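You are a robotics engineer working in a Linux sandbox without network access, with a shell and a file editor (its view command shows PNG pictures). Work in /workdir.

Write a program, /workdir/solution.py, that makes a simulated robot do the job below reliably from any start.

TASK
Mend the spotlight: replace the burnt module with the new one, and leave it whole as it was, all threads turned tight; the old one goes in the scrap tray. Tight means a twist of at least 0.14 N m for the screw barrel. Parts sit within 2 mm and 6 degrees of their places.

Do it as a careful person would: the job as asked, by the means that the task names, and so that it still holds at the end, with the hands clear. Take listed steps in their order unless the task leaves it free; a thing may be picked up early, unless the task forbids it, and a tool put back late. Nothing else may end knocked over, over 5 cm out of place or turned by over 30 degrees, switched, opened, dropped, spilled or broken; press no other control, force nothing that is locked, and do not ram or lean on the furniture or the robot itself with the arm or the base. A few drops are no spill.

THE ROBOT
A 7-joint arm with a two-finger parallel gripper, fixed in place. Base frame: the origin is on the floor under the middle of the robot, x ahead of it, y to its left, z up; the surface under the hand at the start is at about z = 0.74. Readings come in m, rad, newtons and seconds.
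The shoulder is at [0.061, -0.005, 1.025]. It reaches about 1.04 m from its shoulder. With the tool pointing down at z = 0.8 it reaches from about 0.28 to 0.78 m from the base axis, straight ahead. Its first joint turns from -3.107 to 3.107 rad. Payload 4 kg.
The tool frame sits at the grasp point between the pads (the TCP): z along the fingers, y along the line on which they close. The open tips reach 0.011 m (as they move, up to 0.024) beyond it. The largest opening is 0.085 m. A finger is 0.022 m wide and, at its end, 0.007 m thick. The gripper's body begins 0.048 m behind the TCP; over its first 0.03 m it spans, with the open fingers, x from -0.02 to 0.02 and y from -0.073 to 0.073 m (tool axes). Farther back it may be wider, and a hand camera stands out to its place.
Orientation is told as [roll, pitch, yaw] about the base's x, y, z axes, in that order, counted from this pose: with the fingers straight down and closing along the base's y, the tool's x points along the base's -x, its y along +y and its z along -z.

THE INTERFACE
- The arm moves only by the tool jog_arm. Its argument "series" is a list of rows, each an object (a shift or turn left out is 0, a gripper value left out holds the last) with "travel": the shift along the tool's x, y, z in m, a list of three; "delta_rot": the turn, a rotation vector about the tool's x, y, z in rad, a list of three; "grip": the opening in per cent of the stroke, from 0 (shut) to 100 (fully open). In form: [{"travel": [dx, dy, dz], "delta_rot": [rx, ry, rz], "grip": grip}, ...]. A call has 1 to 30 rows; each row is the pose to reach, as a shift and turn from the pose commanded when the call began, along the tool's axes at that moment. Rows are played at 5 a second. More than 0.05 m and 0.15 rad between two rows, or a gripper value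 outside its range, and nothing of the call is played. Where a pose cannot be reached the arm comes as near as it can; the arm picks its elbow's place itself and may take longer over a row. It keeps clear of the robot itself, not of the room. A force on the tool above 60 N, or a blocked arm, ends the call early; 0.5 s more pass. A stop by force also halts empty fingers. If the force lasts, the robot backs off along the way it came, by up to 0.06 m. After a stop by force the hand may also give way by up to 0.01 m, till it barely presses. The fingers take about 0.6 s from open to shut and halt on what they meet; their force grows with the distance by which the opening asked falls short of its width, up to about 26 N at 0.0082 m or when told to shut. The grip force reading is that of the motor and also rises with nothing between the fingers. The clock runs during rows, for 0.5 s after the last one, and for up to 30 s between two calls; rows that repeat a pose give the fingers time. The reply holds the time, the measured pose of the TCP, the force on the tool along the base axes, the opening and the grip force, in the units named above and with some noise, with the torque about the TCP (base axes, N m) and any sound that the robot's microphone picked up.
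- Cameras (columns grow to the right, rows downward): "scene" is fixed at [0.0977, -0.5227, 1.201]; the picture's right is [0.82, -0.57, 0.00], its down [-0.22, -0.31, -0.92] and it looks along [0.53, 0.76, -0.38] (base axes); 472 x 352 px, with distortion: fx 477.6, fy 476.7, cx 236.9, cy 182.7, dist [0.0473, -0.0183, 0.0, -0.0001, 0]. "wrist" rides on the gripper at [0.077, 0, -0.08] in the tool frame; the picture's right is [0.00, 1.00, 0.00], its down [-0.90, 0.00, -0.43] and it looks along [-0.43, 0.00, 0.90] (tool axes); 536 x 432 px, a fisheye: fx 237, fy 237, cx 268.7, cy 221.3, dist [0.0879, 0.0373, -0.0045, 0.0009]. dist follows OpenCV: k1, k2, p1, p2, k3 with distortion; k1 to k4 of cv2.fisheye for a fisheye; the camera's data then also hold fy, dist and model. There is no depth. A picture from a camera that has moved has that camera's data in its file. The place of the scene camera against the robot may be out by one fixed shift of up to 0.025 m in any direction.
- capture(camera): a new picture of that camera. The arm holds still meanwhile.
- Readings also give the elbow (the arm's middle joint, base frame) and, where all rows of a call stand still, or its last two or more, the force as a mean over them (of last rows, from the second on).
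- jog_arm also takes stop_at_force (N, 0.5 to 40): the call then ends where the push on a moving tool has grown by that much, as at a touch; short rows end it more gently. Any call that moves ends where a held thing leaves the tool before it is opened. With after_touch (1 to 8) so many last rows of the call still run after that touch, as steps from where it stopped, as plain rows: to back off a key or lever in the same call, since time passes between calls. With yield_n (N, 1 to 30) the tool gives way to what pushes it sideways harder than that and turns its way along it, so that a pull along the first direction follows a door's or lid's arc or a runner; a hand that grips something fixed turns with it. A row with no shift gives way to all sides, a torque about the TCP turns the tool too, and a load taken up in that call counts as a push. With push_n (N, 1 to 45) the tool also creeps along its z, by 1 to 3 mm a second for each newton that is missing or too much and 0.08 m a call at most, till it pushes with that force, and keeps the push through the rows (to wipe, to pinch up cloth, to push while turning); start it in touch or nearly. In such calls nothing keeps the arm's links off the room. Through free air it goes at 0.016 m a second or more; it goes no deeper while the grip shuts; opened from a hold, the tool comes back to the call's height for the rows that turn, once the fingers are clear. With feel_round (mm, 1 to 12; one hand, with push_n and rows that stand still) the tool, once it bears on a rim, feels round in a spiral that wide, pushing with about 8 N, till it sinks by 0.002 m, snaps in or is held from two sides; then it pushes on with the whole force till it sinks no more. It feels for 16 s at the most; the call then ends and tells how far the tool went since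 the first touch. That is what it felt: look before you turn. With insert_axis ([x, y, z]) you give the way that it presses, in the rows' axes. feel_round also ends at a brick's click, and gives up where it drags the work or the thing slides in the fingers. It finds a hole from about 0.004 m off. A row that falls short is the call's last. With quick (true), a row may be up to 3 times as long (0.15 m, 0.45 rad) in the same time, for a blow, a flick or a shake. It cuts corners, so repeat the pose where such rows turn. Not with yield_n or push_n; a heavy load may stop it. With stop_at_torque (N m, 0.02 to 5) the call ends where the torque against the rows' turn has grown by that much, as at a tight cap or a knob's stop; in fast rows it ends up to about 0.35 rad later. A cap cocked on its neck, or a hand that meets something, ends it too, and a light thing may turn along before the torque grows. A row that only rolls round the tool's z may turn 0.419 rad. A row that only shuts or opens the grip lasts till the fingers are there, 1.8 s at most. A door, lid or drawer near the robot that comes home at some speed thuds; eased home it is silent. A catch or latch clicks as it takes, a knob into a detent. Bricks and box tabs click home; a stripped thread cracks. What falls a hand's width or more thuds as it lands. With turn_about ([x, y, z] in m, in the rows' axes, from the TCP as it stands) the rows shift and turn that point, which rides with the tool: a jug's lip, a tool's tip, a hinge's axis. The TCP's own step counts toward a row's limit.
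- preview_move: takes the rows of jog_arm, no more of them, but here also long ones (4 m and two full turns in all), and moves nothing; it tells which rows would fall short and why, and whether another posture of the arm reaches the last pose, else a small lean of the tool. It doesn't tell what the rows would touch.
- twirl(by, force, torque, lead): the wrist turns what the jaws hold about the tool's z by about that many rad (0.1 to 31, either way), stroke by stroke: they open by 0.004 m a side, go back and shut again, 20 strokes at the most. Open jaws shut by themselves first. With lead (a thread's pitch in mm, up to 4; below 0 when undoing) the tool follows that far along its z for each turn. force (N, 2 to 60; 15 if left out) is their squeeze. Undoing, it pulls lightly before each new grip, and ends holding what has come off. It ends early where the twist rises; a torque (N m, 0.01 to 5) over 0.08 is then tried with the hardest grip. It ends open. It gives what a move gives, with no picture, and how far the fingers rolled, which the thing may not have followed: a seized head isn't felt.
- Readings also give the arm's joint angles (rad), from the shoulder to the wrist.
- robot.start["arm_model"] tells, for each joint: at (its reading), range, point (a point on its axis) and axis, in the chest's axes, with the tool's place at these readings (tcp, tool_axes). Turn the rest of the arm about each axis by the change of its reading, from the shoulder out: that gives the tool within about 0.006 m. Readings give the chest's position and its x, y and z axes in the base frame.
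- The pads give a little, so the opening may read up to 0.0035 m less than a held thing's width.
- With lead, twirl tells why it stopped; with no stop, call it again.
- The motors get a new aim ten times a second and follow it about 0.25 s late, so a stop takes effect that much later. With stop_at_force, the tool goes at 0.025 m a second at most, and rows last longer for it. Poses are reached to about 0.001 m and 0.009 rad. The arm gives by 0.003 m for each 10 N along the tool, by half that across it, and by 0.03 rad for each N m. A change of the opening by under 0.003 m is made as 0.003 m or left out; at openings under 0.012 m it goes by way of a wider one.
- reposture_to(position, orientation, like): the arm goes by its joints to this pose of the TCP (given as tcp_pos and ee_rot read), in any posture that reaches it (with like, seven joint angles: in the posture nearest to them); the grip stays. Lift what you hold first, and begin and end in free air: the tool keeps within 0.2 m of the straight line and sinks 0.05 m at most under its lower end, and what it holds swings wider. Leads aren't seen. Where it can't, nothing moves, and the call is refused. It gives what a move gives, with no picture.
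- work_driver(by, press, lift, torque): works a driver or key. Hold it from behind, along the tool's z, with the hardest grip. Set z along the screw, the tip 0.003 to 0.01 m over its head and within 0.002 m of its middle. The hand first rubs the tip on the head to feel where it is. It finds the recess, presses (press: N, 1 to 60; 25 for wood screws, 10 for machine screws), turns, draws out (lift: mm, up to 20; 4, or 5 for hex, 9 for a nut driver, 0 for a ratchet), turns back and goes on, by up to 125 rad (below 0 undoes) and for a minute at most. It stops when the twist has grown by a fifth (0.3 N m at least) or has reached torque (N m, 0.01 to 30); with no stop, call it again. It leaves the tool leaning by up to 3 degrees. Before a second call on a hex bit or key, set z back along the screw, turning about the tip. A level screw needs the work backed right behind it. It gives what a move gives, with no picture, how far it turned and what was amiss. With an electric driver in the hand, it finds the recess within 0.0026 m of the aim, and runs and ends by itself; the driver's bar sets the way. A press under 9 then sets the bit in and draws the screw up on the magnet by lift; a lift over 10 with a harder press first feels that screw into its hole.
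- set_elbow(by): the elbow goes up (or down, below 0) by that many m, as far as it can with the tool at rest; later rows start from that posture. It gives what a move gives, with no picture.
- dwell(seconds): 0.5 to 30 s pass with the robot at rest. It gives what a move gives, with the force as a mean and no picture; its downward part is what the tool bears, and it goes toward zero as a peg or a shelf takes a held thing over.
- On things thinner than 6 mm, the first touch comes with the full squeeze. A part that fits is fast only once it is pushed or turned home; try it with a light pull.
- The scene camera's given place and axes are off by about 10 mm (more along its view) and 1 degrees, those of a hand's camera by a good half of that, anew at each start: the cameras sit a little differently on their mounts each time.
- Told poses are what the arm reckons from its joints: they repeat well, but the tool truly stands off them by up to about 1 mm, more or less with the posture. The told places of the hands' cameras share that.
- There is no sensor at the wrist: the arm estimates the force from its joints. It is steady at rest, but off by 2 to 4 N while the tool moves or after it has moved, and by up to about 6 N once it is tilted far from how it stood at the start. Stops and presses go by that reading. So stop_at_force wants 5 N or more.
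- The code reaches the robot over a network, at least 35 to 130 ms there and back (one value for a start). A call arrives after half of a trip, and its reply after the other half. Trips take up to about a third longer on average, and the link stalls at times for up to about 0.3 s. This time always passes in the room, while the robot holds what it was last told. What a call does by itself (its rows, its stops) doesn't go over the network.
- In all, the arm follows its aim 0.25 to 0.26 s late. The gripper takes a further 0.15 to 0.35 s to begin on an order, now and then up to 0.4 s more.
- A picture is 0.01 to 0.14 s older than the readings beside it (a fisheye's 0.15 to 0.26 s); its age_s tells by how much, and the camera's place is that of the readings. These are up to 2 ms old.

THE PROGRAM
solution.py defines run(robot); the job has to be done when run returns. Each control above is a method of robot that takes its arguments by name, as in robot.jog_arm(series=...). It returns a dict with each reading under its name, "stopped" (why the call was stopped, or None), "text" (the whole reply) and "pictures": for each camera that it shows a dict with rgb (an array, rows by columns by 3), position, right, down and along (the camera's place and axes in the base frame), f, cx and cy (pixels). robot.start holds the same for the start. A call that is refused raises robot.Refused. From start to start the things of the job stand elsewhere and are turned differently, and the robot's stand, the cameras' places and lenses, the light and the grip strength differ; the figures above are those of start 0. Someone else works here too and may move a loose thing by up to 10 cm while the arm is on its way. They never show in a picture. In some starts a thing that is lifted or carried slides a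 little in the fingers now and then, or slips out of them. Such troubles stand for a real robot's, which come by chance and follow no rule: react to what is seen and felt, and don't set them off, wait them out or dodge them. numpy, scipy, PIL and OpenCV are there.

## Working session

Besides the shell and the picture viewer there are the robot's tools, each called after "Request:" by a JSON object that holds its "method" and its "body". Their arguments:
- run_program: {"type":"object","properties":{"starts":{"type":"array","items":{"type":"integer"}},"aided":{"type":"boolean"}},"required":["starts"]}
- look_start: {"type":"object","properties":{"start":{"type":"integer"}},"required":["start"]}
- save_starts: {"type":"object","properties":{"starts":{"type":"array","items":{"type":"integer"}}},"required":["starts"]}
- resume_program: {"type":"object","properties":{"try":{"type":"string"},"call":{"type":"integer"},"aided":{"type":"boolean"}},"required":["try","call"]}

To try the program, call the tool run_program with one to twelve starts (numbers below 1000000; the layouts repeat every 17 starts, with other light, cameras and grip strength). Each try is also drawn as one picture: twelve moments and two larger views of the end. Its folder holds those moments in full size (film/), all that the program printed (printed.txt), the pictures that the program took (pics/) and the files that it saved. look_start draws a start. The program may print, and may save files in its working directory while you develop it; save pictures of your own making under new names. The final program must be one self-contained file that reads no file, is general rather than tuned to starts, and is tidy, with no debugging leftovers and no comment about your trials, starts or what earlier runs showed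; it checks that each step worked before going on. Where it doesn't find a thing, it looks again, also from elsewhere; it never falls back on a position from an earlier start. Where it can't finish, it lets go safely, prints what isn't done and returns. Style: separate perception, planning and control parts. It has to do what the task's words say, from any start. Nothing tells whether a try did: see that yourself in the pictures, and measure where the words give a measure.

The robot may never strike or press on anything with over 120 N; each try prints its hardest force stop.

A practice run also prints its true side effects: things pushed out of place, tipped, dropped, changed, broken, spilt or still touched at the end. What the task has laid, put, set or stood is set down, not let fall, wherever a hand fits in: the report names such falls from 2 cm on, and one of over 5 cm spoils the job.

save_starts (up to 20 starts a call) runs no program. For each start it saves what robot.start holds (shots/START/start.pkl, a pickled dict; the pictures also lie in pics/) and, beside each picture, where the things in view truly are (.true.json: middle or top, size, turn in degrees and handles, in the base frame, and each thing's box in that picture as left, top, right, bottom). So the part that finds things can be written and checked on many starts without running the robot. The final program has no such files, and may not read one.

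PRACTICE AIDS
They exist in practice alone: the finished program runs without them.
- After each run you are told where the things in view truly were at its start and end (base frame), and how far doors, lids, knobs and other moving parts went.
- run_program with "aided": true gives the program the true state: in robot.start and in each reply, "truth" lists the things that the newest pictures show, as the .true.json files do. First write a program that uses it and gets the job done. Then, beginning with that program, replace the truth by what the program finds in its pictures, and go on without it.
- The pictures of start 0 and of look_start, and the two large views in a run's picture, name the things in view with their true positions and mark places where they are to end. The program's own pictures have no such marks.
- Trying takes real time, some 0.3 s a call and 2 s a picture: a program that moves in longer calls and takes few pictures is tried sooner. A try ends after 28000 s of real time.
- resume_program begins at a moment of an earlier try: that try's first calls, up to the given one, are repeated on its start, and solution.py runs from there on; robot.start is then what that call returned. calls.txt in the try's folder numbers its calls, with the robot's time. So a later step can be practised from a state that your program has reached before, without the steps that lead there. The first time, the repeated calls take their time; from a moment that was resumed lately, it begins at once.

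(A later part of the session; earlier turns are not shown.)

```bash
cd /workdir && python3 - <<'E'
import glob,cv2,numpy as np
for s,o in ((224,'a'),(228,'b')):
    fs=sorted(glob.glob(f'runs/049_start{s}/pics/*_wrist.png')); print(len(fs))
    ims=[]
    for f in fs[7:]:
        im=cv2.resize(cv2.imread(f)[60:400,110:430],(100,106),interpolation=cv2.INTER_AREA); cv2.putText(im,f.split('/')[-1][:3],(2,12),0,0.4,(0,255,255),1); ims.append(im)
    while len(ims)%15: ims.append(ims[0]*0)
    cv2.imwrite(f'v/{o}.png',np.vstack([np.hstack(ims[i:i+15]) for i in range(0,len(ims),15)]))
E
```

```text
106
105
```

View /workdir/v/a.png

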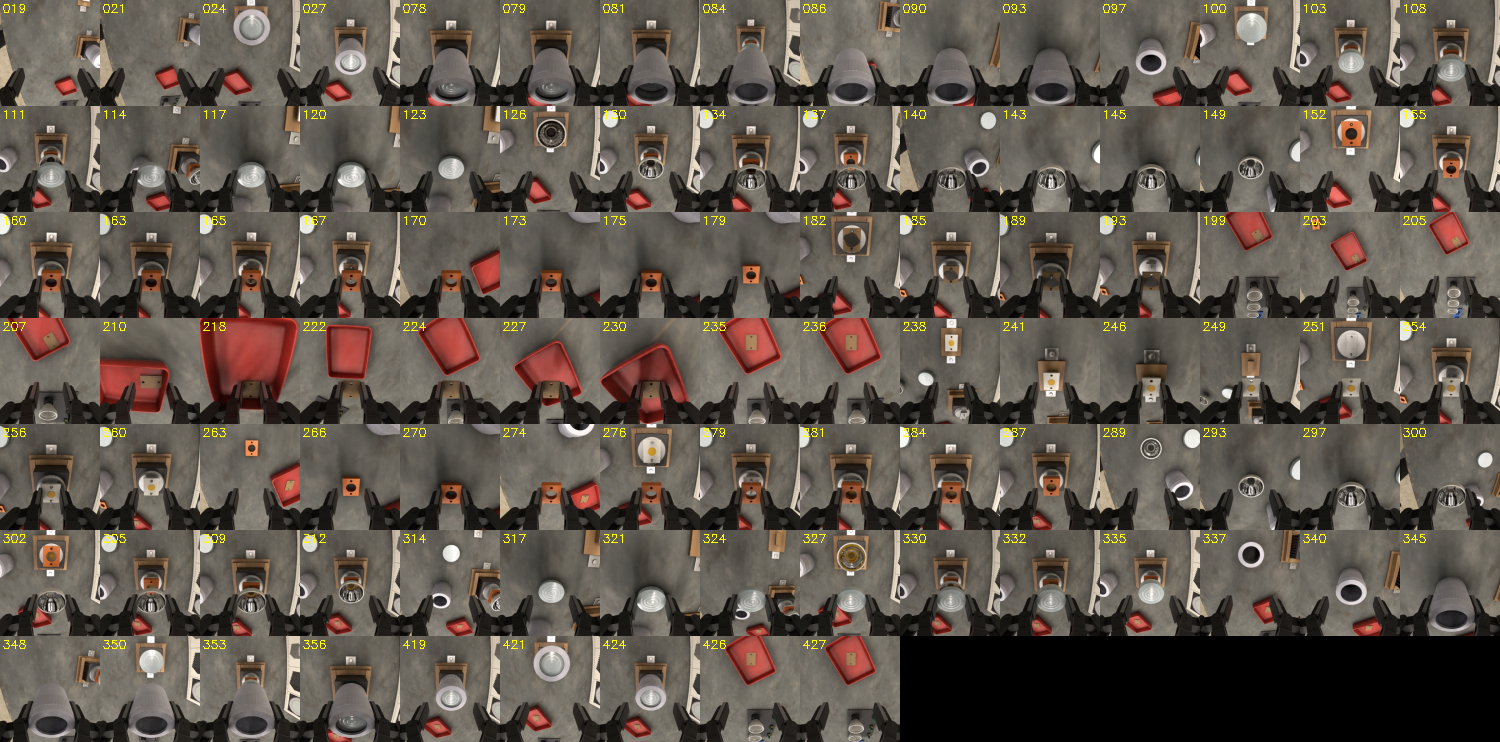

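View /workdir/v/b.png

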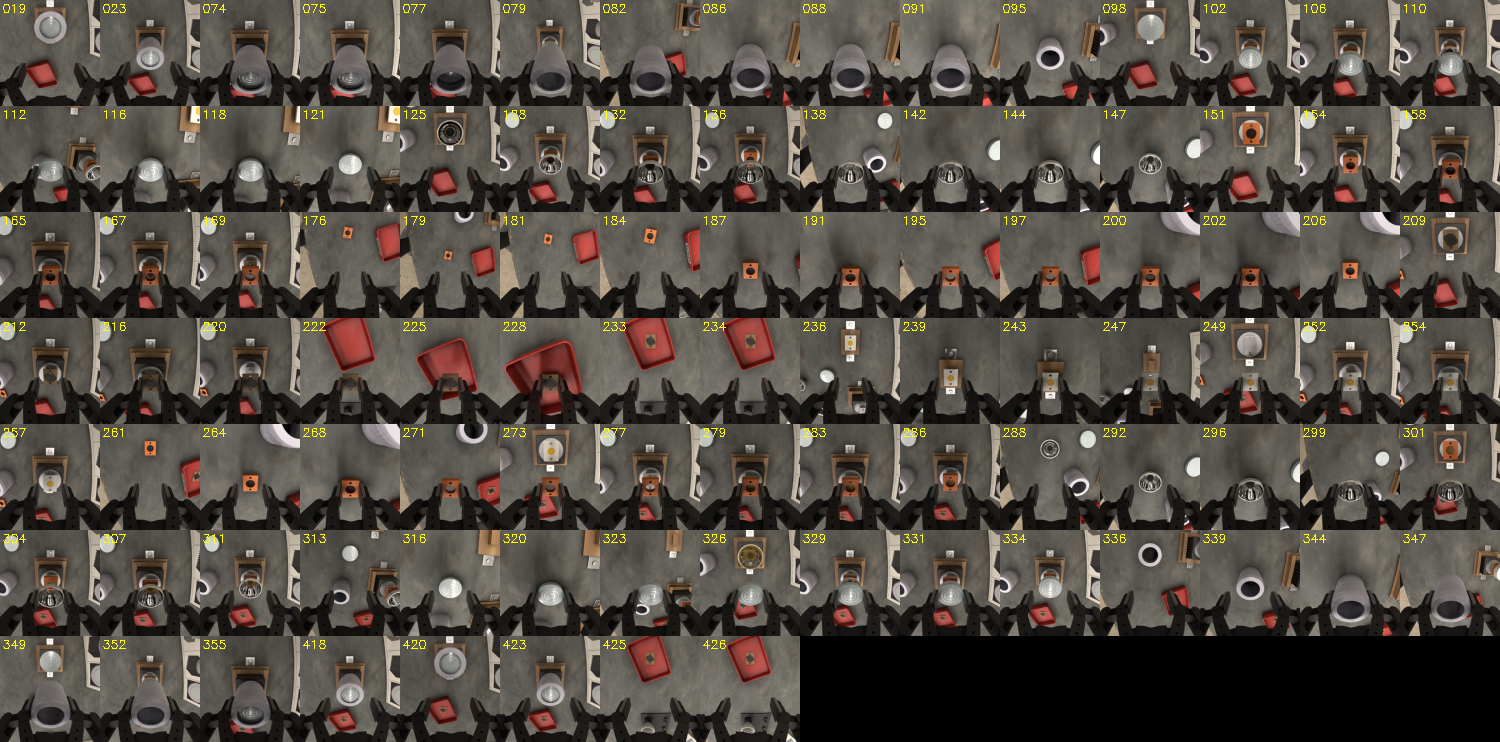

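```bash
cd /workdir && cp solution.py final_048.py && python3 - <<'E'
import glob
fs=[f.split('/')[-1][:3] for f in sorted(glob.glob('runs/049_start228/pics/*_wrist.png'))][1:]
caps=[l.split()[0] for l in open('runs/049_start228/calls.txt') if 'capture' in l]
print(len(fs),len(caps),dict(zip(fs,caps))['286'])
E
cat > solution.py <<'E'
def run(robot):
    t=robot.capture(camera='wrist')['truth']; t=t['things'] if isinstance(t,dict) else t
    print([(x['name'],x['centre'],x['tilt']) for x in t if 'module' in x['name']])
E
```

```text
104 104 249
```

Request:
{"method": "resume_program", "body": {"try": "049_start228", "call": 249, "aided": true}}

```text
start 228: the program ran to its end; ended at 346 s after 1 calls; force stops 0; side effects: none; picture: runs/050_start228/film.png
truly, at the start (base frame, m): module middle [0.652, 0.43, 0.759], turned -90.0 degrees; frosted lens middle [0.692, 0.23, 0.852], turned -90.0 degrees; screw barrel middle [0.692, 0.23, 0.829], turned -90.0 degrees; scrap tray top [0.66, 0.014, 0.744], turned -69.0 degrees
truly, at the end (base frame, m): module middle [0.692, 0.231, 0.814], turned -89.0 degrees; reflector cup middle [0.473, 0.296, 0.756], turned -90.0 degrees; frosted lens middle [0.577, 0.326, 0.746], turned -89.0 degrees; module clamp middle [0.692, 0.231, 0.821], turned -90.0 degrees; screw barrel middle [0.547, 0.207, 0.773], turned -85.0 degrees; burnt module middle [0.661, 0.015, 0.745], turned -90.0 degrees; scrap tray top [0.66, 0.014, 0.744], turned -69.0 degrees; spotlight body middle [0.692, 0.231, 0.784], turned -90.0 degrees; leaflet middle [0.901, 0.344, 0.873], turned -78.0 degrees; scrap tray middle [0.66, 0.014, 0.755], turned -69.0 degrees
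[('module', [0.692, 0.231, 0.814], 0), ('module clamp', [0.692, 0.231, 0.821], 0), ('burnt module', [0.661, 0.015, 0.745], 0)]
```

```bash
cd /workdir && cp final_048.py solution.py && md5sum solution.py runs/048_start207/solution.py runs/049_start230/solution.py && python3 -m py_compile solution.py && tail -22 solution.py && grep -h -o 'twist of [0-9.]*' runs/048_*/printed.txt runs/049_*/printed.txt | sort | sed -n '1p;$p'; grep -l 'Trying again' runs/048_*/printed.txt runs/049_*/printed.txt
```

```text
1dacfc233351ffca6539fdb99bbe73f9  solution.py
1dacfc233351ffca6539fdb99bbe73f9  runs/048_start207/solution.py
1dacfc233351ffca6539fdb99bbe73f9  runs/049_start230/solution.py
            except (Mishap, Failure, self.arm.robot.Refused) as trouble:
                print(f"While letting go: {trouble}.")


def run(robot):
    mender = Mender(robot)
    steps = [("find the spotlight, the new module and the scrap tray", mender.survey, ())]
    steps += [(f"take off the {part.name}", mender.move, (part, mender.park))
              for part in (BARREL, LENS, CUP, CLAMP)]
    steps += [("put the burnt module in the scrap tray", mender.move, (OLD_MODULE, mender.scrap))]
    steps += [(f"fit the {part.name}", mender.move, (part, mender.install))
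              for part in (NEW_MODULE, CLAMP, CUP, LENS, BARREL)]
    steps += [("make the last check", mender.finish, ())]
    for index, (_, step, arguments) in enumerate(steps):
        try:
            step(*arguments)
        except (Mishap, Failure, robot.Refused) as trouble:
            print(f"Stopping: {trouble}.")
            mender.give_up()
            print("Not done: " + "; ".join(name for name, _, _ in steps[index:]) + ".")
            return
    print("The spotlight is mended and tight, and the burnt module is in the scrap tray.")
twist of 0.34
twist of 0.64
runs/048_start208/printed.txt
runs/049_start224/printed.txt
runs/049_start228/printed.txt
```

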